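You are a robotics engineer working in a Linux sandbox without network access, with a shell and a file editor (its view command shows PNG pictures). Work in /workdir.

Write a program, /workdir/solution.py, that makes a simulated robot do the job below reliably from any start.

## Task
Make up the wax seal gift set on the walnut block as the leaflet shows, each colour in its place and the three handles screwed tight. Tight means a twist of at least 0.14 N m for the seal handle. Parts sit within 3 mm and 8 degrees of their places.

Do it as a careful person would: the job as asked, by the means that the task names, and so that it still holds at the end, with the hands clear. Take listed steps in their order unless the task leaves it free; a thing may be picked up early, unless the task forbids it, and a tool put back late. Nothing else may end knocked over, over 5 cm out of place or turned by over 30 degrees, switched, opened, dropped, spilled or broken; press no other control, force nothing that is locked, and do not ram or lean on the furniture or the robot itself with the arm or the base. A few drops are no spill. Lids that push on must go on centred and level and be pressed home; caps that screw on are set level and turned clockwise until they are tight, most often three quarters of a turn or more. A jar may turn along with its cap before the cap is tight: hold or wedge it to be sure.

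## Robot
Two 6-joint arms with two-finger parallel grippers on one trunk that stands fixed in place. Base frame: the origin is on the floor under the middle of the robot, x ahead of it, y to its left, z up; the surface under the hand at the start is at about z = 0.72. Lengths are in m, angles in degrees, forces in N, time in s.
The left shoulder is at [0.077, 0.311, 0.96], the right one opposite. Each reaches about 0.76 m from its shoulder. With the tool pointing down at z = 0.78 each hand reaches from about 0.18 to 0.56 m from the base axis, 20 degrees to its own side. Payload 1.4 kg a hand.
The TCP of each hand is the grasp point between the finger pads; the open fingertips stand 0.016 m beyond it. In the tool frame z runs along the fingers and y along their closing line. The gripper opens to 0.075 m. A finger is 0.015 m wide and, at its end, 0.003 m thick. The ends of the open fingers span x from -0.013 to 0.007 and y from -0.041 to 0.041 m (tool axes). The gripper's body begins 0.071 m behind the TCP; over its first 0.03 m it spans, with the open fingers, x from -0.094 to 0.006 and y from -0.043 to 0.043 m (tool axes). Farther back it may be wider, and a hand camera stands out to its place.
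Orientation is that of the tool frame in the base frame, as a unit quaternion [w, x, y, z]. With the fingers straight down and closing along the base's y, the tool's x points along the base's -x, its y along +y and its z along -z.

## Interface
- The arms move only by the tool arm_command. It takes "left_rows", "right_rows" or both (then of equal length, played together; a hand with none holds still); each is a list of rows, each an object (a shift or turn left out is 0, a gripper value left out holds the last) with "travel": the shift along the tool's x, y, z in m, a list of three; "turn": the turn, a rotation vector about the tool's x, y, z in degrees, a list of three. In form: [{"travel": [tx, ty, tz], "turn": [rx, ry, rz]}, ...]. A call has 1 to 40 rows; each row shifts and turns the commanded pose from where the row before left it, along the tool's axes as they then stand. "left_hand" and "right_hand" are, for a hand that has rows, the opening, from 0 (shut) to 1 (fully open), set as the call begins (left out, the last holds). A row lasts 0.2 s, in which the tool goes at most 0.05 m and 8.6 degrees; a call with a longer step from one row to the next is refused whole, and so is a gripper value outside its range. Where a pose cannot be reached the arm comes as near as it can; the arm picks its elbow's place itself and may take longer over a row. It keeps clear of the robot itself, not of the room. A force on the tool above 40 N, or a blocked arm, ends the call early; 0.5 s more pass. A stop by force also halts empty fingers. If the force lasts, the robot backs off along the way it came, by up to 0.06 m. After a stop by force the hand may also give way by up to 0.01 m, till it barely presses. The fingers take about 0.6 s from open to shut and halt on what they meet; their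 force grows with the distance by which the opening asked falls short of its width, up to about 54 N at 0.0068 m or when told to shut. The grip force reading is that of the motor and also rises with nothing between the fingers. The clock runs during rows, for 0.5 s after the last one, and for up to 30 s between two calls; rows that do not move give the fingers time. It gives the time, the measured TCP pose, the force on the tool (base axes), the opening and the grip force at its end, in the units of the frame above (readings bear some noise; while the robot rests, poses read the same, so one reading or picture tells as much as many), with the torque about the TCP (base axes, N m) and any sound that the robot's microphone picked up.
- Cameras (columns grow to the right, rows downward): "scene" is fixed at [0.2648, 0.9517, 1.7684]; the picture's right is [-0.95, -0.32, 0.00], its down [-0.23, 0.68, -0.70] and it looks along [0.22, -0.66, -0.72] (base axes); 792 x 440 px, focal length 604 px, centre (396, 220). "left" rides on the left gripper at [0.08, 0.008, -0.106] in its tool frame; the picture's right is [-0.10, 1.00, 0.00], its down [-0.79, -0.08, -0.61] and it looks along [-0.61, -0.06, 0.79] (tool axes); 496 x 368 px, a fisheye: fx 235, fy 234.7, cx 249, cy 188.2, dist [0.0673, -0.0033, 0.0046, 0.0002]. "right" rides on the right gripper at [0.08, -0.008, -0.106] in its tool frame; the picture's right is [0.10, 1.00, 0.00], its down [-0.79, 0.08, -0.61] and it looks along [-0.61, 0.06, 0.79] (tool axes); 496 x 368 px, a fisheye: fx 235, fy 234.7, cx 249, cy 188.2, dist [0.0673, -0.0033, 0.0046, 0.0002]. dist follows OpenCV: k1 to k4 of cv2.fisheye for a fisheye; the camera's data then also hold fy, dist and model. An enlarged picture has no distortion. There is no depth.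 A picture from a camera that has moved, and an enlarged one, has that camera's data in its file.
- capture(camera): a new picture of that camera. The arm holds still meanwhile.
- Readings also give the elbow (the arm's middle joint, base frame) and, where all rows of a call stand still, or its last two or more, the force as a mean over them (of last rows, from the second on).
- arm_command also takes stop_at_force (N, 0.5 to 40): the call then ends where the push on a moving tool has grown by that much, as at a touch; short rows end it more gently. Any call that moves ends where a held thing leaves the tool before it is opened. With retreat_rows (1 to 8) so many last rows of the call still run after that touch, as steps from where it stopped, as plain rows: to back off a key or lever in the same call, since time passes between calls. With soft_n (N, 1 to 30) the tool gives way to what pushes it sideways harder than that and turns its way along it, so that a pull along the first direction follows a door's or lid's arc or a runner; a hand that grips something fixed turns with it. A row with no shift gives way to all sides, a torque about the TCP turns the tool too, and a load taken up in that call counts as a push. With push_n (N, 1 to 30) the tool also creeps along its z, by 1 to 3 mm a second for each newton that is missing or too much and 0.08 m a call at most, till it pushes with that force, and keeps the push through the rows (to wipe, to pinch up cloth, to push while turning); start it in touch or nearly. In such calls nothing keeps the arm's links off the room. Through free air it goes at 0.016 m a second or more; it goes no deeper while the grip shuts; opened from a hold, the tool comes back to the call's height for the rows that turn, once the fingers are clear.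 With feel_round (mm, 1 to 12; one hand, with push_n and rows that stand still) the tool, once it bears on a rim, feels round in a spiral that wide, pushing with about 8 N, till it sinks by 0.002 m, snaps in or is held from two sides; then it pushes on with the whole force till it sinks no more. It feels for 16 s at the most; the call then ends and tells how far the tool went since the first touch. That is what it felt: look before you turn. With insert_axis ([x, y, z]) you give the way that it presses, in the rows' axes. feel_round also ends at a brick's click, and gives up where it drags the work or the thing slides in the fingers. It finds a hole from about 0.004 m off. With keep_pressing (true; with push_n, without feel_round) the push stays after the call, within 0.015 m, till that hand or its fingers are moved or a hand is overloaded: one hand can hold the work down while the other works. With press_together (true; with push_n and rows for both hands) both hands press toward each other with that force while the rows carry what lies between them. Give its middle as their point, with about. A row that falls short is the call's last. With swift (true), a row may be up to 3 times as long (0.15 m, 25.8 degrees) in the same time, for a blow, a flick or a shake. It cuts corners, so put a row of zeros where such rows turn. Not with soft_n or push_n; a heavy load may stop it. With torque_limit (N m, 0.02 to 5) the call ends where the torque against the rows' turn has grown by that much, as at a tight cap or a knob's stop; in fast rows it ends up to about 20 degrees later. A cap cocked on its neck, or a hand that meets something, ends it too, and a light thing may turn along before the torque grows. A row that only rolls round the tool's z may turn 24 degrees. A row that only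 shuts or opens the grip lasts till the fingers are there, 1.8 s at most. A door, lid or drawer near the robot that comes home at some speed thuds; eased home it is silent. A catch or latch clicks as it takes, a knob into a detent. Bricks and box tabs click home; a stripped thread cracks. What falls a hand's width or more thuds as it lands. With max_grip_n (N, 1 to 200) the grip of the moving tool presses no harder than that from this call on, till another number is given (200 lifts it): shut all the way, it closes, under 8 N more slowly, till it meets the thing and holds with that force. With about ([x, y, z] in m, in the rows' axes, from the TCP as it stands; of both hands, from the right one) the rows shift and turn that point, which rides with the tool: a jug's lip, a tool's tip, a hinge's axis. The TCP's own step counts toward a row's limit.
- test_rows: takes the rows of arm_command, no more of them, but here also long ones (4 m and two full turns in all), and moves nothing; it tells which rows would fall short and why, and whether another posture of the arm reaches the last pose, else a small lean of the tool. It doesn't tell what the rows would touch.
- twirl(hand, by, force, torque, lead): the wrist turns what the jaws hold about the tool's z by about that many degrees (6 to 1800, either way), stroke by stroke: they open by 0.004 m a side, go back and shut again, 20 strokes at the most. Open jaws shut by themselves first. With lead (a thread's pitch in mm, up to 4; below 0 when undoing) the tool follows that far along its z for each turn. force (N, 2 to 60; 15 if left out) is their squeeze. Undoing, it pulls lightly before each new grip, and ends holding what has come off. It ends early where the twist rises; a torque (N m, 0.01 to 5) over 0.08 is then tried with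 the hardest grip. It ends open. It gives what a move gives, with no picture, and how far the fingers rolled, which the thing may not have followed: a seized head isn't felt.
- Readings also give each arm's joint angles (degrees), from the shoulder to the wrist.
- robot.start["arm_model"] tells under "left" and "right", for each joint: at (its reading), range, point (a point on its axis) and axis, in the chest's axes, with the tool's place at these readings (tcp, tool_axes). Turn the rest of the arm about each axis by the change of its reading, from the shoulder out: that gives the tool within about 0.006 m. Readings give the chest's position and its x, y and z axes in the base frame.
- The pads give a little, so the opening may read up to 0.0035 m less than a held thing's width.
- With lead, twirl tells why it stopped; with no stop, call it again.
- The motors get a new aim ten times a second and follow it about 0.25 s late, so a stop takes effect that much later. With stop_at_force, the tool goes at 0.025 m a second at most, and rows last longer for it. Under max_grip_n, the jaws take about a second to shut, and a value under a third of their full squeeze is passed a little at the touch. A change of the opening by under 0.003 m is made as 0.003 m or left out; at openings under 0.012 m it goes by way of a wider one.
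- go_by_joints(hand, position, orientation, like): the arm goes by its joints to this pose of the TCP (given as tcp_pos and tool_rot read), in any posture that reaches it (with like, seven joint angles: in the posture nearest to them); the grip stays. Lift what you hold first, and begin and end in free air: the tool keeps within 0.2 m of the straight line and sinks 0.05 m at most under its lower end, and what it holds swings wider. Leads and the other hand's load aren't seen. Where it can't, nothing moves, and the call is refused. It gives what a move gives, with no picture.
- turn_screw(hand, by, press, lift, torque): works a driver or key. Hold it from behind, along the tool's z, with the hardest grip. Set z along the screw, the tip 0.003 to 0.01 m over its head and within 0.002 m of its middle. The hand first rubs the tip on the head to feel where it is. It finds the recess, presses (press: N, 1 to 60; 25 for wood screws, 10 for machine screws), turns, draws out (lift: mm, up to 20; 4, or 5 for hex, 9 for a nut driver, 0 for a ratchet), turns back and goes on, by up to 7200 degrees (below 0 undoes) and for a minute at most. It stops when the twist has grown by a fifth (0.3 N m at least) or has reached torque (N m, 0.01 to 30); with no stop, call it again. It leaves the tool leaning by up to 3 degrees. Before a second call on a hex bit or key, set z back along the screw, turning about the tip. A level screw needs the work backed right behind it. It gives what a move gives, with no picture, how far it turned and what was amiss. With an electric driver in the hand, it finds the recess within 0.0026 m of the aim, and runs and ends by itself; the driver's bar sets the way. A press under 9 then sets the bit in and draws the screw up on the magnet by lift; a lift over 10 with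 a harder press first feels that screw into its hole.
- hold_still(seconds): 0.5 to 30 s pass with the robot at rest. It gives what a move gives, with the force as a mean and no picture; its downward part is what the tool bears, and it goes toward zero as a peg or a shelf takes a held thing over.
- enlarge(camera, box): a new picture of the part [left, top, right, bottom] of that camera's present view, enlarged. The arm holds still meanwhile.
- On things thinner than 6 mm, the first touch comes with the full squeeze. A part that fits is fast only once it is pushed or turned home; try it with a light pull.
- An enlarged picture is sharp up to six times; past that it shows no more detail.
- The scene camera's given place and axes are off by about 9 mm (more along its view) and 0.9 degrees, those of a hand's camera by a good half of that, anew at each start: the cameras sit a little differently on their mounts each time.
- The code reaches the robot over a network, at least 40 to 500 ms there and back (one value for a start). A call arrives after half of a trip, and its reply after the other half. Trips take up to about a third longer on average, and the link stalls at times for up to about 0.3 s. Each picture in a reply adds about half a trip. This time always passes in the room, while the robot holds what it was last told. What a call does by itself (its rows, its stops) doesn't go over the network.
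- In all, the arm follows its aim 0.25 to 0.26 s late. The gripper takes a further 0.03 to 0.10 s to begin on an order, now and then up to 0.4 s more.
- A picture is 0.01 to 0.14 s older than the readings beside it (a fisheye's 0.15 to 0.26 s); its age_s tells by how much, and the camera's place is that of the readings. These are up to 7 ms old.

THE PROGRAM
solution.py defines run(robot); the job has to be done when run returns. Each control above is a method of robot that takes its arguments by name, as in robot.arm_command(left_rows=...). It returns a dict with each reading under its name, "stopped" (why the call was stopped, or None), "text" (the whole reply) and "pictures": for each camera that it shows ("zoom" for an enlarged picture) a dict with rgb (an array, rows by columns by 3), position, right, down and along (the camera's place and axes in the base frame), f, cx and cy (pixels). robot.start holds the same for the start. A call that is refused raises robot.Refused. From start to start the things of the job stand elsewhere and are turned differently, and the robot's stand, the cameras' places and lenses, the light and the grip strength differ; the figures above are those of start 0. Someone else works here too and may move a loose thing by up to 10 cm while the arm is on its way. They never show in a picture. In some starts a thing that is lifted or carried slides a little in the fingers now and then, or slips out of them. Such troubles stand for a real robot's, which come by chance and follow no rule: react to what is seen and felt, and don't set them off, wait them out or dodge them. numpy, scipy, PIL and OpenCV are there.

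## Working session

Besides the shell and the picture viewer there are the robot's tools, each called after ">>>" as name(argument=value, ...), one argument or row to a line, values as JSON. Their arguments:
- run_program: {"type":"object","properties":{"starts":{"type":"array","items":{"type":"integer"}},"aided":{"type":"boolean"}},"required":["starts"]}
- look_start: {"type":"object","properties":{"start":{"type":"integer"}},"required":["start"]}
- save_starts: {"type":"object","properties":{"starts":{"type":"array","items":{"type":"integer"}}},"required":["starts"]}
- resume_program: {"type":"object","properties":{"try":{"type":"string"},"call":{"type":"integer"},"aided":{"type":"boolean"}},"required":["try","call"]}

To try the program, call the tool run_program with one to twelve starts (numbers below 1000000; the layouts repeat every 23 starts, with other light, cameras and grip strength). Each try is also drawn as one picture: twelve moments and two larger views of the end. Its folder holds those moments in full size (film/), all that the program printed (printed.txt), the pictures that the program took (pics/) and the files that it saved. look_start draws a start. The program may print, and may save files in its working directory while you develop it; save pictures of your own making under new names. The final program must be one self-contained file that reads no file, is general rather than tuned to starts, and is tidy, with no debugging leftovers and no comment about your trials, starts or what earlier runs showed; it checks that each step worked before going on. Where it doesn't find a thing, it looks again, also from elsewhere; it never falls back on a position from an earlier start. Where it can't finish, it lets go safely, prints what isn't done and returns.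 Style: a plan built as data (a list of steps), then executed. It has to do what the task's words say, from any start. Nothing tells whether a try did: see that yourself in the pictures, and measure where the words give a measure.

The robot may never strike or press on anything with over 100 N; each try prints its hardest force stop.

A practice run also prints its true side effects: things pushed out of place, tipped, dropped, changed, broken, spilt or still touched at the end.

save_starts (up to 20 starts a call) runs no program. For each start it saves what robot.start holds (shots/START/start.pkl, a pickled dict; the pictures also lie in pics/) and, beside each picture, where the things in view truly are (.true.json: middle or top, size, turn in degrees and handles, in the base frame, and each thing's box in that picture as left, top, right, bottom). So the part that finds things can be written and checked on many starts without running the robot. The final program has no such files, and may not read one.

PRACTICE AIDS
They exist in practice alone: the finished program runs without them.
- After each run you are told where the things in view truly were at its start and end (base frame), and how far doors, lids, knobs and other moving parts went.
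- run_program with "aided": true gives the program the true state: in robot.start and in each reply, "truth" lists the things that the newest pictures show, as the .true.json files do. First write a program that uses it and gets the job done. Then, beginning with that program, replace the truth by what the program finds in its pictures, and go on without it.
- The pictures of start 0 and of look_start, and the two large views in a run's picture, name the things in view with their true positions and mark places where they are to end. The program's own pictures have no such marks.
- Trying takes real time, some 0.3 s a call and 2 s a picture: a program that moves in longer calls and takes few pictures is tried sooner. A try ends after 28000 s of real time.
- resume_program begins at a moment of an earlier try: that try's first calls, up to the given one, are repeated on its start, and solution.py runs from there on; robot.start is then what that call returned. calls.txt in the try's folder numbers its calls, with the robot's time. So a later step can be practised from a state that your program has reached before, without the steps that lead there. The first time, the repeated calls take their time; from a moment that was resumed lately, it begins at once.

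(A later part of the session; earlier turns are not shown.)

```bash
cd /workdir/dev; cat work.py
```

```text
# ---------------------------------------------------------------- the work

LIKELY, CLOSE = 0.25, 0.3
ON_STUD, SCREWED_HOME, STUD_TOP = 21 * MM, 16 * MM, 25 * MM
STROKE_OPENING, STROKE_GRIP, STROKE_PRESS, TWIST = 43 * MM, 40, 5 * MM, 0.25


def seat_of(pocket):
    return shift(np.r_[np.array(POCKETS[pocket][0]) * MM, -POCKET_DEPTH])


def highest_corner(form, T, goal):
    """How far the underside of a part is above where it belongs, at the most."""
    home = apply(nearest_turn(form, goal, T), form.shape.corners)
    return (apply(T, form.shape.corners) - home)[home[:, 2] < goal[2, 3] + MM, 2].max()


def alike(T, other, mm, degrees):
    """Which tool poses are near another one."""
    trace = (T[..., :3, :3] * other[:3, :3]).sum((-1, -2))
    return (length(T[..., :3, 3] - other[:3, 3]) < mm * MM) & (trace > 1 + 2 * np.cos(np.radians(degrees)))


def resting_pose(hand):
    return hand.base @ tool_pose([0.3, 0.45 * SIDE[hand.name], 0.96])


class Bench:
    """The two hands, and what they know of the things on the table."""

    def __init__(self, robot):
        self.hands = [Hand(robot, name) for name in SIDE]
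        self.sightings, self.placed, self.upset, self.failed_grips = [], {}, set(), []

    def fixed(self, but=()):
        return [(PARTS[name].form.shape, T) for name, T in self.placed.items() if name not in but]

    def loose(self, but=None):
        return [(s.part.form.shape, s.pose) for s in self.sightings if s is not but and s.score > LIKELY]

    def things(self):
        return self.fixed() + self.loose()

    # Getting about

    def travel(self, hand, T, opening=None):
        """Brings a hand to a pose, with the other hand out of the way."""
        for other in self.hands:
            if other is not hand:
                self.park(other)
        self.fly(hand, T, opening)

    def fly(self, hand, T, opening=None):
        """Moves as high over the things as it has to."""
        obstacles, hand.error = Obstacles(self.things()), np.zeros((2, 3))
        paths = [hand.arc(*[shift(Z * max(0, level - P[2, 3])) @ P for P in (hand.pose, T)], T)
                 for level in (-1, 0.06, 0.1, 0.14, 0.19)]
        hand.follow(min(paths, key=lambda path: obstacles.risk(hand, path, max(opening or 0, hand.width))), opening)

    def park(self, hand):
        if not hand.parked:
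            self.fly(hand, resting_pose(hand))
            hand.parked = True

    def withdraw(self, hand):
        hand.move(hovering(hand.pose, HOVER))

    # Looking

    def observe(self, hand, point, radius):
        """Takes a picture, and corrects the hand's pose by the block if that shows in it."""
        view = hand.look(point, radius)
        tool, shown = localise(view, hand.pose, hand.gripper() + hand.carried() + self.things())
        if shown:
            hand.correct(tool, anchor=shown > 0.25)
            view.pose = tool @ hand.mount
        return view

    def search(self, hand, point, radius):
        """Looks for loose parts round a point and brings the sightings up to date."""
        view, blockers = self.observe(hand, point, radius), hand.gripper() + self.fixed()
        found = detect(view, [p for p in PARTS.values() if p.name not in self.placed], blockers, self.sightings)

        def in_plain_view(s):
            corners = apply(s.pose, s.part.form.shape.corners)
            return (length(corners - view.eye).max() < CLOSE + 0.05 and view.shows(view.pixels(corners), 15).all()
                    and view.hidden(corners + 4 * MM * Z, blockers + [(RAISED, HERE)]).mean() < 0.2)

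        def worth(s):
            return s.score / (s.distance + 0.3)

        self.sightings = [s for s in self.sightings if not in_plain_view(s)]
        for new in found:
            rivals = [s for s in self.sightings if s not in found and s.part.colour == new.part.colour
                      and length(middle_of(s.part, s.pose) - middle_of(new.part, new.pose))
                      < 0.55 * (s.part.form.shape.radius + new.part.form.shape.radius)]
            if all(worth(new) > 0.8 * worth(s) for s in rivals):
                self.sightings = [s for s in self.sightings if s not in rivals] + [new]
        return found

    def face(self, point, distance, aside=0):
        """Brings the hand that has the best view of a point there."""
        things, options = self.fixed() + [(RAISED, HERE)], []
        things = [(shape, T) for shape, T in things if shape.distance(apply(inv(T), point)) > 0]
        obstacles = Obstacles(self.things())
        for hand in self.hands:
            across = max(0, -SIDE[hand.name] * apply(inv(hand.base), point)[1])
            for cost, T in hand.vantages(point, distance, aside):
                eye = (T @ hand.mount)[:3, 3]
                cost += any(shape.entry(apply(inv(P), eye), apply(inv(P), point[None])) < 0.9 for shape, P in things)
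                cost += 10 * obstacles.risk_at(T, hand.width) + 0.3 * hand.parked + 3 * across
                options.append((cost, hand, T))
        if not options:
            return None
        _, hand, T = min(options, key=lambda o: o[0])
        self.travel(hand, T)
        return hand

    def look_at(self, point, distance, radius, aside=0):
        hand = self.face(point, distance, aside)
        return self.search(hand, point, radius) if hand else []

    def take_bearings(self, hand, point, distance, aside):
        """Searches a picture for the whole block, and tells whether the hand has learnt from it."""
        for _, T in hand.vantages(point, distance, aside)[:1]:
            hand.follow(hand.arc(T))
            view = hand.look(point, 0.19)
            block, score = max((fit(view, FIXTURE, T, 3, 10, hand.gripper(), view.likeness("pale"), 14)
                                for T in search_block(view, point)), key=lambda f: f[1])
            if score > 0.45 and (not hand.anchors or alike(block, HERE, 60, 12)):
                tool = inv(block) @ hand.pose
                if not hand.anchors:
                    hand.base = inv(shift(block[:3, 3]) @ turn(Z * np.degrees(np.arctan2(block[1, 0], block[0, 0]))))
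                hand.correct(tool, anchor=True)
                hand.error = np.zeros((2, 3))
                return True
        return False

    def find_block(self):
        """Each hand finds how its camera sits, and sees the block from several sides."""
        for hand in self.hands:
            hand.follow(hand.arc(resting_pose(hand)), FULL_OPENING)
        for hand in self.hands:
            calibrated = bool(hand.anchors) or hand.calibrate()
            for x, y, aside in ((0.54, 0.03, 0), (0.54, 0.03, 20), (0.5, 0.2, 0), (0.5, -0.12, 0), (0.38, 0.03, 0)):
                point = np.array([x, y * SIDE[hand.name], 0.72 - TABLE])
                if not calibrated:
                    hand.follow(hand.arc(tool_pose([0.35, point[1] + 0.15 * SIDE[hand.name], 0.96], aside)))
                    calibrated = hand.calibrate()
                if calibrated and not hand.anchors:
                    self.take_bearings(hand, point, 0.42, aside)
            if not hand.anchors:
                raise Setback("the block was not found")
            for distance, aside in ((0.32, 35), (0.32, -35), (0.25, 0)):
                self.take_bearings(hand, np.zeros(3), distance, aside * SIDE[hand.name])
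            self.park(hand)

    def survey(self, aside=0):
        for x, y in ((0.11, 0.13), (0.11, 0.39), (-0.16, 0.39), (-0.16, 0.13),
                     (-0.16, -0.13), (-0.16, -0.39), (0.11, -0.39), (0.11, -0.13)):
            self.look_at(np.array([x, y, -15 * MM]), 0.36, 0.165, aside)

    def find(self, part):
        """Looks closely wherever a part may be, from several sides, till it is seen well."""
        for aside, enough in ((0, 0.38), (35, 0.32), (-35, 0.26)):
            tried = []
            if aside:
                self.survey(aside / 2)
            for _ in range(5):
                leads = [s for s in self.sightings if s.part.colour == part.colour
                         and all(length(middle_of(s.part, s.pose) - p) > 0.03 for p in tried)]
                if not leads:
                    break
                lead = max(leads, key=lambda s: s.score + 1 if s.part is part else s.distance - s.score)
                spot = middle_of(lead.part, lead.pose)
                found = self.look_at(spot, 0.2, 0.06 if lead.score > LIKELY else 0.12, aside)
                good = [s for s in found if s.part is part and s.score > enough]
                if good:
                    return max(good, key=lambda s: s.score)
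                near = [s for s in found if s.part.colour == part.colour and length(middle_of(s.part, s.pose) - spot) < 0.03]
                if not any(s.score > LIKELY for s in near):
                    self.look_at(spot, 0.34, 0.17, aside)
                tried.append(spot)
        raise Setback(f"the {part.name} was not found")

    def watch(self, hand, point=None):
        """Looks how the part sits in the fingers, and tells its pose."""
        part, hold, _ = hand.load
        point = middle_of(part, hand.pose @ inv(hold)) if point is None else point
        view = self.observe(hand, point, part.form.shape.radius + 0.03)
        T, closing, pads = hand.pose @ inv(hold), hand.pose[:3, 1], apply(hand.pose, 10 * MM * Z)
        turns = 1.5 * np.eye(3) + 7 * np.outer(closing, closing) + 7 * np.outer(T[:3, 2], T[:3, 2])
        shifts = 3 * np.eye(3) - 2 * np.outer(closing, closing)
        slid = [shift(hand.pose[:3, :3] @ [x * MM, 0, z * MM]) @ turn(closing * swung, pads)
                for x, z in ((0, 0), (7, 0), (-7, 0), (0, 6)) for swung in (0, 15, -15)]
        for starts, enough in (((HERE,), 0.55), (slid, 0.22)):
            seen, score = refit(view, part, T, hand.gripper() + self.fixed(), turns, shifts, apply(inv(T), pads), starts)
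            if score > enough:
                hand.load = hand.load._replace(hold=inv(seen) @ hand.pose)
                return seen
        raise Setback(f"the {part.name} does not show in the fingers")

    def sits(self, view, hand, name):
        """Whether a picture shows a part where it was put."""
        part, goal = PARTS[name], self.placed[name]
        T, score = refit(view, part, goal, hand.gripper() + self.fixed([name]), 3, [1.5, 1.5, 3])
        return score > 0.3 and astray(view, part.form, T, goal) < part.form.play

    def check(self, *names):
        """Looks whether parts are in their places, from other sides too where that is in doubt."""
        places = {name: middle_of(PARTS[name], self.placed[name]) for name in names if name in self.placed}
        amiss = []
        for half in (-1, 1):
            doubtful = [name for name in places if places[name][1] * half > 0]
            for aside in (0, 35, -35):
                middle = np.mean([places[name] for name in doubtful], 0) if doubtful else None
                if doubtful and (hand := self.face(middle, 0.24, aside)):
                    view = self.observe(hand, middle, 0.085)
                    doubtful = [name for name in doubtful if not self.sits(view, hand, name)]
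            amiss += doubtful
        for name in amiss:
            handles = {other for other, T in self.placed.items()
                       if PARTS[other].form is HANDLE and length(T[:2, 3] - places[name][:2]) < 0.01}
            self.upset |= handles
            if not handles:
                self.lose(PARTS[name], self.placed[name])
        if amiss:
            raise Setback(f"not in place: {', '.join(amiss)}")

    def lose(self, part, T):
        """Notes where to look first for a part that is loose."""
        self.placed.pop(part.name, None)
        self.upset.add(part.name)
        middle = middle_of(part, T)
        self.sightings.append(Sighting(part, shift(Z * min(0, 0.03 - GROUND.gap(middle))) @ T, LIKELY, CLOSE))

    # Handling

    def approach(self, part, goal):
        """Brings an open hand over a part, ready for a grip from which there is a way to the goal."""
        seen, hand = self.find(part), None
        for _ in range(6):
            def surcharge(candidate, T):
                failed = sum(3.0 * alike(T, other, 25, 25) for other in self.failed_grips)
                return failed - (0 if candidate is not hand else 1.5 * alike(hovering(T, HOVER), hand.pose, 20, 14))

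            route = Route(part.form, goal, self.hands, Obstacles(self.fixed() + self.loose(but=seen)))
            take = route.take(seen.pose, surcharge)
            if take.cost == np.inf:
                raise Setback(f"there is no way to grip the {part.name}")
            over = hovering(seen.pose @ take.grip, HOVER)
            if take.hand is hand and alike(over, hand.pose, 20, 14):
                return take, seen, route
            hand = take.hand
            self.travel(hand, over, take.opening)
            found = self.search(hand, middle_of(part, seen.pose), 0.075)
            found = [s for s in found if s.part is part and s.score > max(LIKELY, 0.5 * seen.score)]
            if found:
                seen = max(found, key=lambda s: s.score)
            else:
                self.failed_grips.append(seen.pose @ take.grip)
                self.lose(part, seen.pose)
                seen, hand = self.find(part), None
        raise Setback(f"the {part.name} is not seen the same way twice")

    def pick_up(self, part, goal):
        take, seen, route = self.approach(part, goal)
        hand, grip = take.hand, seen.pose @ take.grip
        self.failed_grips.append(grip)
        hand.move(hovering(grip, 24 * MM), opening=take.opening)
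        hand.move(grip, 5 * MM, stop_at_force=10)
        hand.shut(part.form.squeeze)
        width = hand.width + part.form.squeeze * PAD_GIVE
        if abs(width - take.width) > 3.5 * MM:
            raise Setback(f"the fingers have missed the {part.name}")
        hand.load = Load(part, part.form.as_felt(take.hold, width), width)
        self.sightings = [s for s in self.sightings if s is not seen and (s.part is not part or s.score > LIKELY)]
        hand.move(shift(0.015 * Z) @ hovering(hand.pose, HOVER - 0.015))
        self.watch(hand)
        self.failed_grips.pop()
        return hand, route

    def release(self, hand):
        hand.open(hand.load.width + 2 * NARROW_GAP + MM)
        self.withdraw(hand)

    def set_down(self, hand, T):
        part, hold, _ = hand.load
        self.travel(hand, shift(Z * 0.04) @ T @ hold)
        with suppress(Setback):
            self.watch(hand)
        hand.move(shift(Z * 0.02) @ T @ hand.load.hold)
        hand.move(shift(-Z * 1.5 * MM) @ T @ hand.load.hold, 4 * MM, stop_at_force=8, pressing=True)
        self.release(hand)
        self.lose(part, T)

    def fetch(self, part, goal):
        """Gets a part into a hand in such a way that it can be put at its goal."""
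        for _ in range(5):
            hand, route = self.pick_up(part, goal)
            T, arrived = route.put(hand, hand.load.hold, hand.load.width)
            if T is None:
                raise Setback(f"the {part.name} is held awkwardly")
            if arrived:
                return hand, T
            self.set_down(hand, T)
        raise Setback(f"the {part.name} does not come to lie handily")

    def insert(self, hand, goal, depth):
        """Lines the held part up over its goal, where a rim stands this high, and lowers it home.

        If it catches on the rim, the next tries rub it round in a small circle there."""
        part, obstacles = hand.load.part, Obstacles(self.things())
        spot = middle_of(part, goal)

        def above(height):
            return shift(Z * height) @ goal @ hand.load.hold

        self.travel(hand, above(depth + 25 * MM))
        T = self.watch(hand)
        for rub in (0, 0, 2, 3):
            goal = nearest_turn(part.form, goal, T)
            if hand.room(above(0)) < 2 or obstacles.crowding(above(depth - MM)[None], *np.full((2, 1), hand.width)) == np.inf:
                break
            hand.move(above(depth + 4 * MM), 8 * MM)
            self.watch(hand, spot)
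            circle = [shift(p * MM) @ above(depth - 2.5 * MM) for p in ring(polygon(8, rub), 0)] if rub else []
            down = [above(height) for height in np.linspace(depth + 4 * MM, -3 * MM, 7)]
            hand.follow(down[:4] + circle + down[4:], pressing=True)
            T = self.watch(hand, spot)
            if highest_corner(part.form, T, goal) < depth - 2 * MM and length(middle_of(part, T)[:2] - spot[:2]) < 2.5 * MM:
                return goal
        raise Setback(f"the {part.name} does not go in")

    def put(self, name, goal, depth):
        part = PARTS[name]
        hand, goal = self.fetch(part, goal)
        self.placed[name] = self.insert(hand, goal, depth)
        self.sightings = [s for s in self.sightings if s.part is not part]
        self.release(hand)
        return hand

    def lay(self, name, pocket):
        if name not in self.placed:
            hand, part = self.put(name, seat_of(pocket), POCKET_DEPTH), PARTS[name]
            view = self.observe(hand, middle_of(part, self.placed[name]), part.form.shape.radius + 0.03)
            if not self.sits(view, hand, name):
                self.check(name)

    def recover(self):
        """After a setback, sets down what is still held and takes the hands out of the things."""
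        for hand in self.hands:
            if hand.holding:
                with suppress(Setback):
                    self.put_aside(hand)
            if hand.holding:
                with suppress(Setback):
                    hand.move(shift(Z * (TABLE - hand.pose[2, 3])) @ hand.pose, 5 * MM, stop_at_force=8, pressing=True)
            if hand.load:
                self.lose(hand.load.part, hand.carried()[0][1])
            if hand.anchors and not hand.parked:
                with suppress(Setback):
                    hand.open(max(hand.width + 8 * MM, 15 * MM))
                    self.withdraw(hand)

    def put_aside(self, hand):
        hand.move(shift(Z * 0.03) @ hand.pose)
        part, hold, width = hand.load
        T, _ = Route(part.form, HERE, self.hands, Obstacles(self.things())).put(hand, hold, width, anywhere=True)
        if T is not None:
            self.set_down(hand, T)

    # Screwing

    def stroke(self, name):
        """The hand and the poses for the longest clockwise stroke round a standing handle."""
        obstacles, options = Obstacles(self.fixed([name]) + self.loose()), []
        bulb = shift(np.r_[self.placed[name][:2, 3], 58 * MM + (ON_STUD + SCREWED_HOME) / 2 - POCKET_DEPTH])
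        for hand, lean in product(self.hands, range(10, 61, 5)):
            poses = np.array([bulb @ tool_pose([0, 0, 0], heading, lean) @ shift(-PADS) for heading in range(720, 0, -6)])
            free = hand.room(poses) > 14
            free[free] = obstacles.crowding(poses[free], *np.outer([STROKE_OPENING, 27 * MM], np.ones(free.sum()))) < 2.5
            ends = np.flatnonzero(np.diff(np.r_[False, free, False])).reshape(-1, 2)
            for first, last in ends:
                spare = max(0, last - first - 25) // 2
                options.append((min(last - first, 25) - lean / 8, hand, list(poses[first + spare:last - spare])))
        _, hand, poses = max(options, key=lambda o: o[0], default=(0, None, []))
        if len(poses) < 6:
            raise Setback(f"there is no room to turn the {name}")
        return hand, poses

    def examine(self, hand, name, die):
        """Looks at a handle on its die: how far the die is astray, and the gap between the two."""
        seat, blockers = self.placed[die], hand.gripper() + self.fixed([name, die])
        view = self.observe(hand, seat[:3, 3] + 0.03 * Z, 0.055)
        hand.error = np.zeros((2, 3))
        D, _ = refit(view, PARTS[die], seat, blockers + [(HANDLE.shape, self.placed[name])], 4, [0.7, 0.7, 3], np.zeros(3))
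        H, shown = refit(view, PARTS[name], D @ inv(seat) @ self.placed[name], blockers, 3, [0.4, 0.4, 3], np.zeros(3))
        if shown < LIKELY:
            self.lose(PARTS[name], self.placed[name])
            raise Setback(f"the {name} has come off")
        gap = (inv(D) @ H)[2, 3] - SCREWED_HOME
        self.placed[name] = seat @ shift(Z * np.clip(SCREWED_HOME + gap, SCREWED_HOME, ON_STUD))
        return astray(view, PARTS[die].form, D, seat), gap

    def screw_on(self, name, die):
        """Sets a handle on its die's stud and turns it stroke by stroke, till it has twice withstood the twist."""
        if die not in self.placed:
            raise Setback(f"the {die} is not in its pocket")
        if name not in self.placed:
            self.put(name, self.placed[die] @ shift(Z * ON_STUD), STUD_TOP - ON_STUD)
        hand, poses = self.stroke(name)
        for end in (-1, 0):
            self.travel(hand, hovering(poses[end], HOVER), STROKE_OPENING)
            self.examine(hand, name, die)
        hand.move(poses[0], 10 * MM)
        stops = 0
        for _ in range(12 + 400 // len(poses)):
            hand.shut(STROKE_GRIP)
            if abs(hand.width - 26 * MM) > 3 * MM:
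                raise Setback(f"the fingers have missed the {name}")
            stopped = hand.follow(shift(-Z * STROKE_PRESS) @ np.array(poses), pressing=True, torque_limit=TWIST)
            done = max(range(len(poses)), key=lambda i: (poses[i][:3, :3] * hand.pose[:3, :3]).sum())
            hand.open(STROKE_OPENING)
            _, gap = self.examine(hand, name, die)
            stops = (stops + 1) * (stopped and gap < 1.5 * MM)
            if stops > 1 and done < 6:
                self.placed[name] = self.placed[die] @ shift(Z * SCREWED_HOME)
                return self.withdraw(hand)
            hand.follow(poses[done::-1])
        raise Setback(f"the {name} does not get tight")
```

```bash
cd /workdir/runs; for s in 0; do echo == $s; grep -n "STEP\|SETBACK" 023_start$s/trace.txt; awk '/STEP 12/{f=1} f' 023_start$s/trace.txt | cut -c1-230 | head -170; done
```

```text
== 0
1:  0    0 STEP 0 the block found cpu 0
12: 22   70 STEP 1 the table looked over cpu 25
29: 39  118 STEP 2 the red stick in slot 1 cpu 46
52: 60  158 STEP 3 the green stick in slot 2 cpu 51
73: 78  190 STEP 4 the blue stick in slot 3 cpu 55
125:127  298 SETBACK not in place: blue stick
127:129  302 STEP 4 the blue stick in slot 3 cpu 67
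149:147  332 STEP 5 the purple stick in slot 4 cpu 75
169:165  360 STEP 6 the sticks checked cpu 79
179:167  363 STEP 7 the tea light in the round pocket cpu 80
197:186  402 STEP 8 the square die in the square pocket cpu 85
217:205  444 STEP 9 the hexagonal die in the hexagonal pocket cpu 93
238:223  481 STEP 10 the triangular die in the triangular pocket cpu 100
259:241  510 STEP 11 the tea light and the dies checked cpu 107
281:247  522 STEP 12 the teal handle tight on the square die cpu 109
300:268  576 SETBACK the teal handle has come off
303:270  580 SETBACK the left arm was stopped: stopped in row 4 (left hand): the force on the tool passed its limit at 40 N (the readings are from after the stop); the commanded pose is now the measured one
304:270  580 STEP 12 the teal handle tight on the square die cpu 113
309:272  585 SETBACK there is no way to grip the teal handle
311:274  606 STEP 12 the teal handle tight on the square die cpu 131
542:555 1259 SETBACK the teal handle is not seen the same way twice
544:557 1264 STEP 12 the teal handle tight on the square die cpu 249
630:657 1484 SETBACK the teal handle has come off
633:659 1488 SETBACK the left arm was stopped: stopped in row 3 (left hand): the force on the tool passed its limit at 40 N (the readings are from after the stop); the commanded pose is now the measured one
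247  522 STEP 12 the teal handle tight on the square die cpu 109
249  526    see teal hand 0.79 [ -62 -322   -7] t86 TRUE[6 2 0] t83
249  526  take right cost 0.2 w27 open49 lean35 roll1 skew0 room37
251  534    see teal hand 0.71 [ -62 -321   -8] t87 TRUE[6 1 1] t83
251  534  take right cost -0.6 w27 open49 lean36 roll-3 skew0 room36
254  541   shut w25.8 g27.2 F [0.1, 0.1, 0.2]
256  542    fit teal handle q0.92 at [ -55.8 -285.5   29.9] t85.2 moved [-1.3  1.4 -0.5] [ 0.1 -0.8 -2.1] TRUE[5 3 2] t84
256  542  put True [ 36.  -40.   14.2] r[  -0.   -0. -132.]
259  554    loc q0.45 shown0.16 [ 0.2 -0.3 -0. ] [-3.8 -0.6  1.6]
259  554    fit teal handle q0.83 at [ 30.4 -41.3  48.9] t0.5 moved [-0.6  0.5 -0.7] [0.2 0.3 0.1] TRUE[2 0 0] t2
261  556    loc q0.48 shown0.24 [-0.1  0.3  0.1] [ 1.2  1.1 -0.2]
261  556    fit teal handle q0.82 at [ 35.8 -39.1  21.7] t0.7 moved [-0.3  0.3 -2.2] [0.2 0.3 0. ] TRUE[ 1 -1  0] t2
262  559   pressed [-0.  -0.2  2.5] [ 0.2  0.1 -0.1] F [-0.7, -0.9, 4.8] M [-0.1, 0.06, -0.06] w25.8
263  559    loc q0.56 shown0.22 [ 0.  -0.1 -0.1] [0.1 0.8 0.7]
263  559    fit teal handle q0.81 at [ 35.5 -40.4  14.5] t1.0 moved [-1.1  0.5  0.4] [-0.3 -0.5  0. ] TRUE[ 0 -1  0] t1
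265  563  stroke left 144 lean60
268  576    loc q0.19 shown0.00 [ 0.8  0.8 -0.6] [3.3 3.3 4. ]
268  576    fit square die q0.14 at [ 35.4 -39.8  -9.6] t2.2 moved [ 0.3 -2.2 -2.4] [-1.   0.1 -2.8] TRUE[1 1 2] t0
268  576    fit teal handle q0.09 at [ 34.3 -39.7  10.5] t1.6 moved [1.3 1.7 0. ] [ 0.8 -0.7 -0.9] TRUE[2 2 4] t0
268  576 SETBACK the teal handle has come off
268  576 RECOVER
270  580   ! left F [-3.8  1.8 -3.4] stopped in row 4 (left hand): the force on the tool passed its limit at 40 N (the readings are from after the stop); the commanded pose is now the measured one left hand out of reach, approache
270  580 SETBACK the left arm was stopped: stopped in row 4 (left hand): the force on the tool passed its limit at 40 N (the readings are from after the stop); the commanded pose is now the measured one
270  580 STEP 12 the teal handle tight on the square die cpu 113
272  585    loc q0.35 shown0.44 [ 0.2 -0.5  0.1] [-1.   1.8 -2.8]
272  585    anchor left 16 innov [ 0.2 -0.5  0.1] [-1.   1.8 -2.8] bias [ 0.   0.6 -0.8  4.1 -2.7 -1. ] base [498.4  13.8 751.2]
272  585    see pink hand 0.68 [ 132 -336  -11] t94; teal hand 0.30 [ 96 -82 -20] t10; teal hand 0.42 [ 125 -122  -35] t5; teal hand 0.37 [125 -94 -11] t94; yellow ha 0.48 [ -17 -221   -7] t83
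272  585  take left cost inf w27 open49 lean147 roll4 skew0 room-225
272  585 SETBACK there is no way to grip the teal handle
272  585 RECOVER
274  606 STEP 12 the teal handle tight on the square die cpu 131
277  617    see 
279  620    loc q0.38 shown0.29 [ 0.2 -0.6 -0. ] [0.6 2.4 0.6]
279  620    anchor right 12 innov [ 0.2 -0.6 -0. ] [0.6 2.4 0.6] bias [-4.8  0.2 -0.4 -2.3  0.3 -5. ] base [551.1 -14.6 747.8]
279  620    see teal hand 0.34 [ 47 -23  38] t1
281  623    loc q0.41 shown0.20 [-0.7 -1.5 -0.8] [-1.7  1.  -3.7]
281  623    see teal hand 0.16 [103 -15 -24] t1; teal hand 0.28 [134  18 -33] t5; teal hand 0.20 [128  -9 -10] t92; teal hand 0.18 [166  23 -43] t0
283  628    loc q0.36 shown0.68 [ 0.3 -0.5  0.2] [-1.7  2.4 -1.1]
283  628    anchor right 13 innov [ 0.3 -0.5  0.2] [-1.7  2.4 -1.1] bias [-4.8  0.2 -0.4 -2.3  0.3 -5. ] base [551.3 -14.6 748. ]
283  628    see teal hand 0.67 [ 46 -33  38] t2
285  631    loc q0.33 shown0.00 [ 0.7 -0.9  0.6] [-0.9  2.7 -1. ]
285  631    see 
287  634    loc q0.30 shown0.00 [-0.5 -0.9 -0.5] [-2.  -0.  -0.6]
287  634    see teal hand 0.35 [ 52 -28  38] t15; yellow ha 0.45 [ -15 -224    5] t116 TRUE[ -2  -1 -12] t83
290  646    see 
292  648    loc q0.33 shown0.00 [ 0.3 -0.6 -0. ] [-3.5 -1.7 -0.9]
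292  648    see teal hand 0.61 [ 47 -52  39] t3 TRUE[-11  13  13] t0
294  652    loc q0.45 shown0.12 [ 0.3 -1.   0.1] [-1.2  1.5 -0.2]
294  652    see teal hand 0.22 [ 128 -195   -6] t87; teal hand 0.27 [ 43 -56  41] t7
296  656    loc q0.35 shown0.47 [ 0.3 -0.4 -0. ] [-3.7 -1.9 -1.1]
296  656    see pink hand 0.54 [ 132 -335  -12] t95; teal hand 0.60 [ 43 -50  38] t2 TRUE[-7 11 14] t0
298  660    loc q0.32 shown0.00 [-0.1 -0.4 -0.3] [-1.7 -2.1 -1.3]
298  660    see 
300  663    see 
302  667    see 
304  671    loc q0.35 shown0.36 [-0.1  0.5  0.1] [ 2.6 -0.6 -0.6]
304  671    anchor left 17 innov [-0.1  0.5  0.1] [ 2.6 -0.6 -0.6] bias [ 0.   0.7 -0.8  4.  -2.7 -1. ] base [498.3  13.6 750.8]
304  671    see 
307  679    loc q0.40 shown0.39 [-0.1 -0.5 -0.2] [ 0.  -0.1  0.8]
307  679    anchor right 14 innov [-0.1 -0.5 -0.2] [ 0.  -0.1  0.8] bias [-4.7  0.2 -0.5 -2.3  0.3 -5. ] base [551.5 -14.5 747.9]
307  679    see yellow ha 0.71 [ -18 -225   -7] t83
309  683    see yellow ha 0.66 [ -27 -227   -7] t84
311  687    see pink hand 0.44 [ 124 -340   -8] t104
313  691    loc q0.29 shown0.00 [-0.  -1.2 -0.1] [-1.5 -1.  -1.3]
313  691    see teal hand 0.70 [ 41 -29  38] t4; yellow ha 0.55 [ -19 -229   -6] t89 TRUE[ 2  4 -1] t83
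315  694    loc q0.30 shown0.00 [-0.2 -0.3 -0.2] [-2.8  0.6  1.6]
315  694    see teal hand 0.55 [ 42 -29  41] t1 TRUE[ -6 -10  11] t0
315  694  take right cost 0.0 w27 open49 lean50 roll0 skew0 room47
317  698    loc q0.39 shown0.26 [-0.   0.1  0.2] [-2.2 -0.1  1.3]
317  698    anchor right 15 innov [-0.   0.1  0.2] [-2.2 -0.1  1.3] bias [-4.7  0.2 -0.4 -2.4  0.3 -5. ] base [551.4 -14.2 747.6]
317  698    see 
319  703    see 
321  706    loc q0.30 shown0.00 [ 0.6 -0.3  0.6] [-1.1 -3.8  2.6]
321  706    see teal hand 0.41 [ 47 -28  38] t6 TRUE[-11 -11  14] t0; yellow ha 0.49 [ -19 -229   -6] t88 TRUE[ 2  4 -1] t83
323  709    loc q0.37 shown0.20 [-0.3 -1.3 -0.3] [-1.6 -1.  -3.5]
323  709    see teal hand 0.22 [134  23 -34] t6; teal hand 0.22 [ 54 -35  39] t9
325  713    loc q0.36 shown0.69 [ 0.2 -0.5  0.1] [-1.5  1.8 -0.4]
325  713    see teal hand 0.67 [ 47 -33  38] t2
327  716    loc q0.29 shown0.00 [ 0.9 -0.9  0.7] [-0.6  1.6 -0.6]
327  716    see 
329  719    loc q0.37 shown0.50 [ 0.  -0.5  0. ] [-0.9  2.6  0. ]
329  719    see teal hand 0.40 [ 50 -26  38] t8; yellow ha 0.53 [ -18 -225   -6] t86 TRUE[ 1  0 -1] t83
332  731    see 
334  734    loc q0.32 shown0.00 [ 0.2 -0.6  0.1] [-3.7 -1.9  0.1]
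334  734    see teal hand 0.62 [ 46 -51  38] t3 TRUE[-10  12  14] t0
336  737    loc q0.34 shown0.00 [ 0.7 -0.4  0.3] [-3.8 -0.7  0.5]
336  737    see teal hand 0.24 [ 86 -87  18] t101; teal hand 0.35 [  94 -122    2] t107; teal hand 0.23 [ 47 -51  40] t2
338  740    loc q0.36 shown0.63 [ 0.1 -0.2 -0. ] [-2.5 -1.6 -1.2]
338  740    anchor left 18 innov [ 0.1 -0.2 -0. ] [-2.5 -1.6 -1.2] bias [-0.   0.7 -0.9  4.  -2.7 -1.1] base [498.3  13.3 750.9]
338  740    see pink hand 0.67 [ 132 -334  -11] t94; teal hand 0.40 [ 49 -53  39] t9
340  744    loc q0.31 shown0.00 [-0.1 -0.3 -0.1] [-2.1 -1.8 -0.9]
340  744    see 
342  748    see 
344  751    see 
346  755    loc q0.36 shown0.35 [-0.1  0.5  0. ] [ 2.6 -0.9 -0.6]
346  755    see 
349  763    loc q0.38 shown0.40 [-0.1 -0.4 -0.4] [ 0.3 -0.2  0.3]
349  763    see yellow ha 0.70 [ -18 -225   -7] t83
351  768    see yellow ha 0.70 [ -29 -227   -7] t84
353  771    see pink hand 0.58 [ 125 -338  -12] t96
355  775    loc q0.40 shown0.38 [ 0.1 -0.4  0.1] [-0.8  3.1  0.7]
355  775    anchor right 16 innov [ 0.1 -0.4  0.1] [-0.8  3.1  0.7] bias [-4.7  0.1 -0.3 -2.4  0.3 -5. ] base [551.1 -14.2 747.8]
355  775    see teal hand 0.65 [ 44 -22  38] t3; yellow ha 0.57 [ -17 -225   -6] t88 TRUE[ 0  0 -1] t83
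357  779    loc q0.31 shown0.00 [-0.4 -0.4 -0.2] [-2.5  0.1  1.4]
357  779    see teal hand 0.55 [ 42 -28  41] t1 TRUE[ -6 -11  11] t0
357  779  take right cost 0.0 w27 open49 lean59 roll1 skew0 room45
359  783    loc q0.42 shown0.19 [ 0.2 -0.2  0.3] [-4.   0.3  1.6]
359  783    see 
361  787    see 
363  790    loc q0.38 shown0.30 [ 0.1 -0.5  0.2] [-0.5  3.2  0.2]
363  790    see teal hand 0.42 [ 48 -24  38] t2 TRUE[-12 -15  14] t0; yellow ha 0.54 [ -17 -225   -6] t88 TRUE[ 0  0 -1] t83
365  793    loc q0.39 shown0.20 [-0.7 -1.5 -0.8] [-1.5  0.4 -3.3]
365  793    see teal hand 0.18 [100 -16 -21] t1; teal hand 0.29 [134  20 -34] t0; teal hand 0.16 [149   2  -7] t106
367  798    loc q0.36 shown0.69 [ 0.2 -0.5  0.1] [-1.1  2.2 -0.5]
367  798    see teal hand 0.41 [ 51 -32  38] t11
370  809    see 
372  812    loc q0.34 shown0.00 [ 0.3 -0.6 -0. ] [-3.  -1.3 -0.7]
372  812    see teal hand 0.61 [ 46 -53  38] t3 TRUE[-10  14  14] t0
374  814    loc q0.35 shown0.38 [ 0.6 -0.6  0.3] [-3.4 -1.1  1.2]
374  814    see teal hand 0.59 [ 44 -50  40] t2 TRUE[-8 11 12] t0
374  814  take left cost 0.0 w27 open49 lean49 roll0 skew0 room43
376  820    loc q0.39 shown0.23 [ 0.1  0.1 -0.1] [-1.4  1.5  0.8]
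376  820    see pink hand 0.41 [ 131 -333   -9] t89; yellow ha 0.74 [ -17 -227   -7] t85
379  833    see 
381  835    loc q0.28 shown0.00 [ 0.5 -0.9  0.4] [-0.7 -0.7 -1.1]
381  835    see teal hand 0.29 [ 51 -24  38] t13; yellow ha 0.50 [ -19 -227   -7] t87 TRUE[2 2 0] t83
384  847    see 
386  849    loc q0.32 shown0.00 [ 0.2 -0.5  0.2] [-2.9 -0.3 -0.9]
386  849    see teal hand 0.61 [ 46 -54  39] t3 TRUE[-10  15  13] t0
388  852    loc q0.36 shown0.19 [ 0.1 -0.6 -0.2] [-1.6  0.1 -1.2]
388  852    see teal hand 0.19 [ 97 -78 -19] t9; teal hand 0.33 [ 132 -121  -36] t4; teal hand 0.31 [136 -92  -5] t111
390  856    loc q0.37 shown0.68 [ 0.   0.2 -0.1] [-1.5  0.  -1.4]
390  856    anchor left 19 innov [ 0.   0.2 -0.1] [-1.5  0.  -1.4] bias [-0.1  0.7 -0.9  4.1 -2.7 -1.1] base [498.2  13.2 751.3]
390  856    see pink hand 0.67 [ 125 -328   -6] t81; teal hand 0.40 [ 70 -60  12] t82; yellow ha 0.83 [ -18 -225   -6] t82
392  860    loc q0.40 shown0.14 [ 1.1 -0.7  0.5] [-4.  -0.6 -1.3]
392  860    see teal hand 0.23 [102 -81 -17] t9; teal hand 0.20 [ 150 -127  -11] t75; teal hand 0.22 [ 43 -47  43] t2
394  865    loc q0.37 shown0.63 [ 0.2  0.  -0.1] [-1.9 -0.7 -1.6]
394  865    see pink hand 0.62 [ 125 -328   -6] t81; teal hand 0.61 [ 46 -47  38] t2; yellow ha 0.81 [ -17 -225   -7] t83
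397  877    loc q0.33 shown0.00 [ 0.2 -0.7  0.1] [-2.   2.5  1. ]
397  877    see 
399  879    loc q0.36 shown0.50 [ 0.  -0.5  0. ] [-1.   3.1  0.3]
399  879    see teal hand 0.38 [ 49 -26  38] t10; yellow ha 0.51 [ -18 -224   -7] t84 TRUE[ 1 -1  0] t83
402  890    loc q0.32 shown0.00 [-0.2 -0.3 -0.3] [-1.7 -1.7  0.1]
402  890    see 
404  893    see 
406  897    see 
408  901    loc q0.35 shown0.37 [-0.1  0.4  0.2] [ 2.4 -0.6 -0.6]
408  901    see 
411  909    loc q0.39 shown0.40 [-0.1 -0.4 -0.2] [-0.4  0.1  0.2]
411  909    see yellow ha 0.72 [ -18 -225   -7] t83
413  913    see yellow ha 0.71 [ -28 -227   -7] t84
415  917    see pink hand 0.44 [ 125 -339   -8] t105
417  921    loc q0.42 shown0.39 [ 0.2 -0.6  0. ] [-0.5  2.6  1.3]
417  921    see teal hand 0.64 [ 43 -23  38] t3; yellow ha 0.54 [ -17 -225   -6] t90 TRUE[ 0  0 -1] t83
419  924    loc q0.31 shown0.00 [-0.4 -0.4 -0.3] [-2.6  0.4  1.4]
419  924    see teal hand 0.55 [ 42 -29  41] t1 TRUE[ -6 -10  11] t0
419  924  take left cost 0.1 w27 open49 lean52 roll1 skew0 room42
422  937    loc q0.46 shown0.24 [ 0.3 -0.2 -0.1] [-2.6  0.8  0.1]
422  937    see pink hand 0.24 [ 163 -434  -39] t82; yellow ha 0.46 [ -12 -208    0] t102
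425  950    see 
427  952    loc q0.29 shown0.00 [ 0.6 -0.4  0.6] [-0.9 -4.5  2.2]
427  952    see teal hand 0.36 [ 47 -27  38] t9; yellow ha 0.52 [ -18 -228   -6] t90 TRUE[ 1  3 -1] t83
429  955    loc q0.34 shown0.00 [-0.  -1.3 -0.1] [-2.  -2.3 -2.8]
429  955    see teal hand 0.25 [131  23 -33] t3; teal hand 0.25 [ 74 -25  14] t77; teal hand 0.18 [162  28 -39] t1
431  960    loc q0.36 shown0.69 [ 0.2 -0.3  0.2] [-1.5  2.2 -1.5]
431  960    see teal hand 0.63 [ 47 -33  38] t1
434  971    see 
436  974    loc q0.34 shown0.00 [ 0.2 -0.5 -0. ] [-3.1 -1.5 -0.5]
436  974    see pink hand 0.18 [ 156 -357   -8] t104; teal hand 0.62 [ 47 -53  38] t3 TRUE[-11  14  14] t0
439  985    loc q0.26 shown0.00 [ 0.1 -1.   0. ] [-2.3 -0.1  0.1]
```

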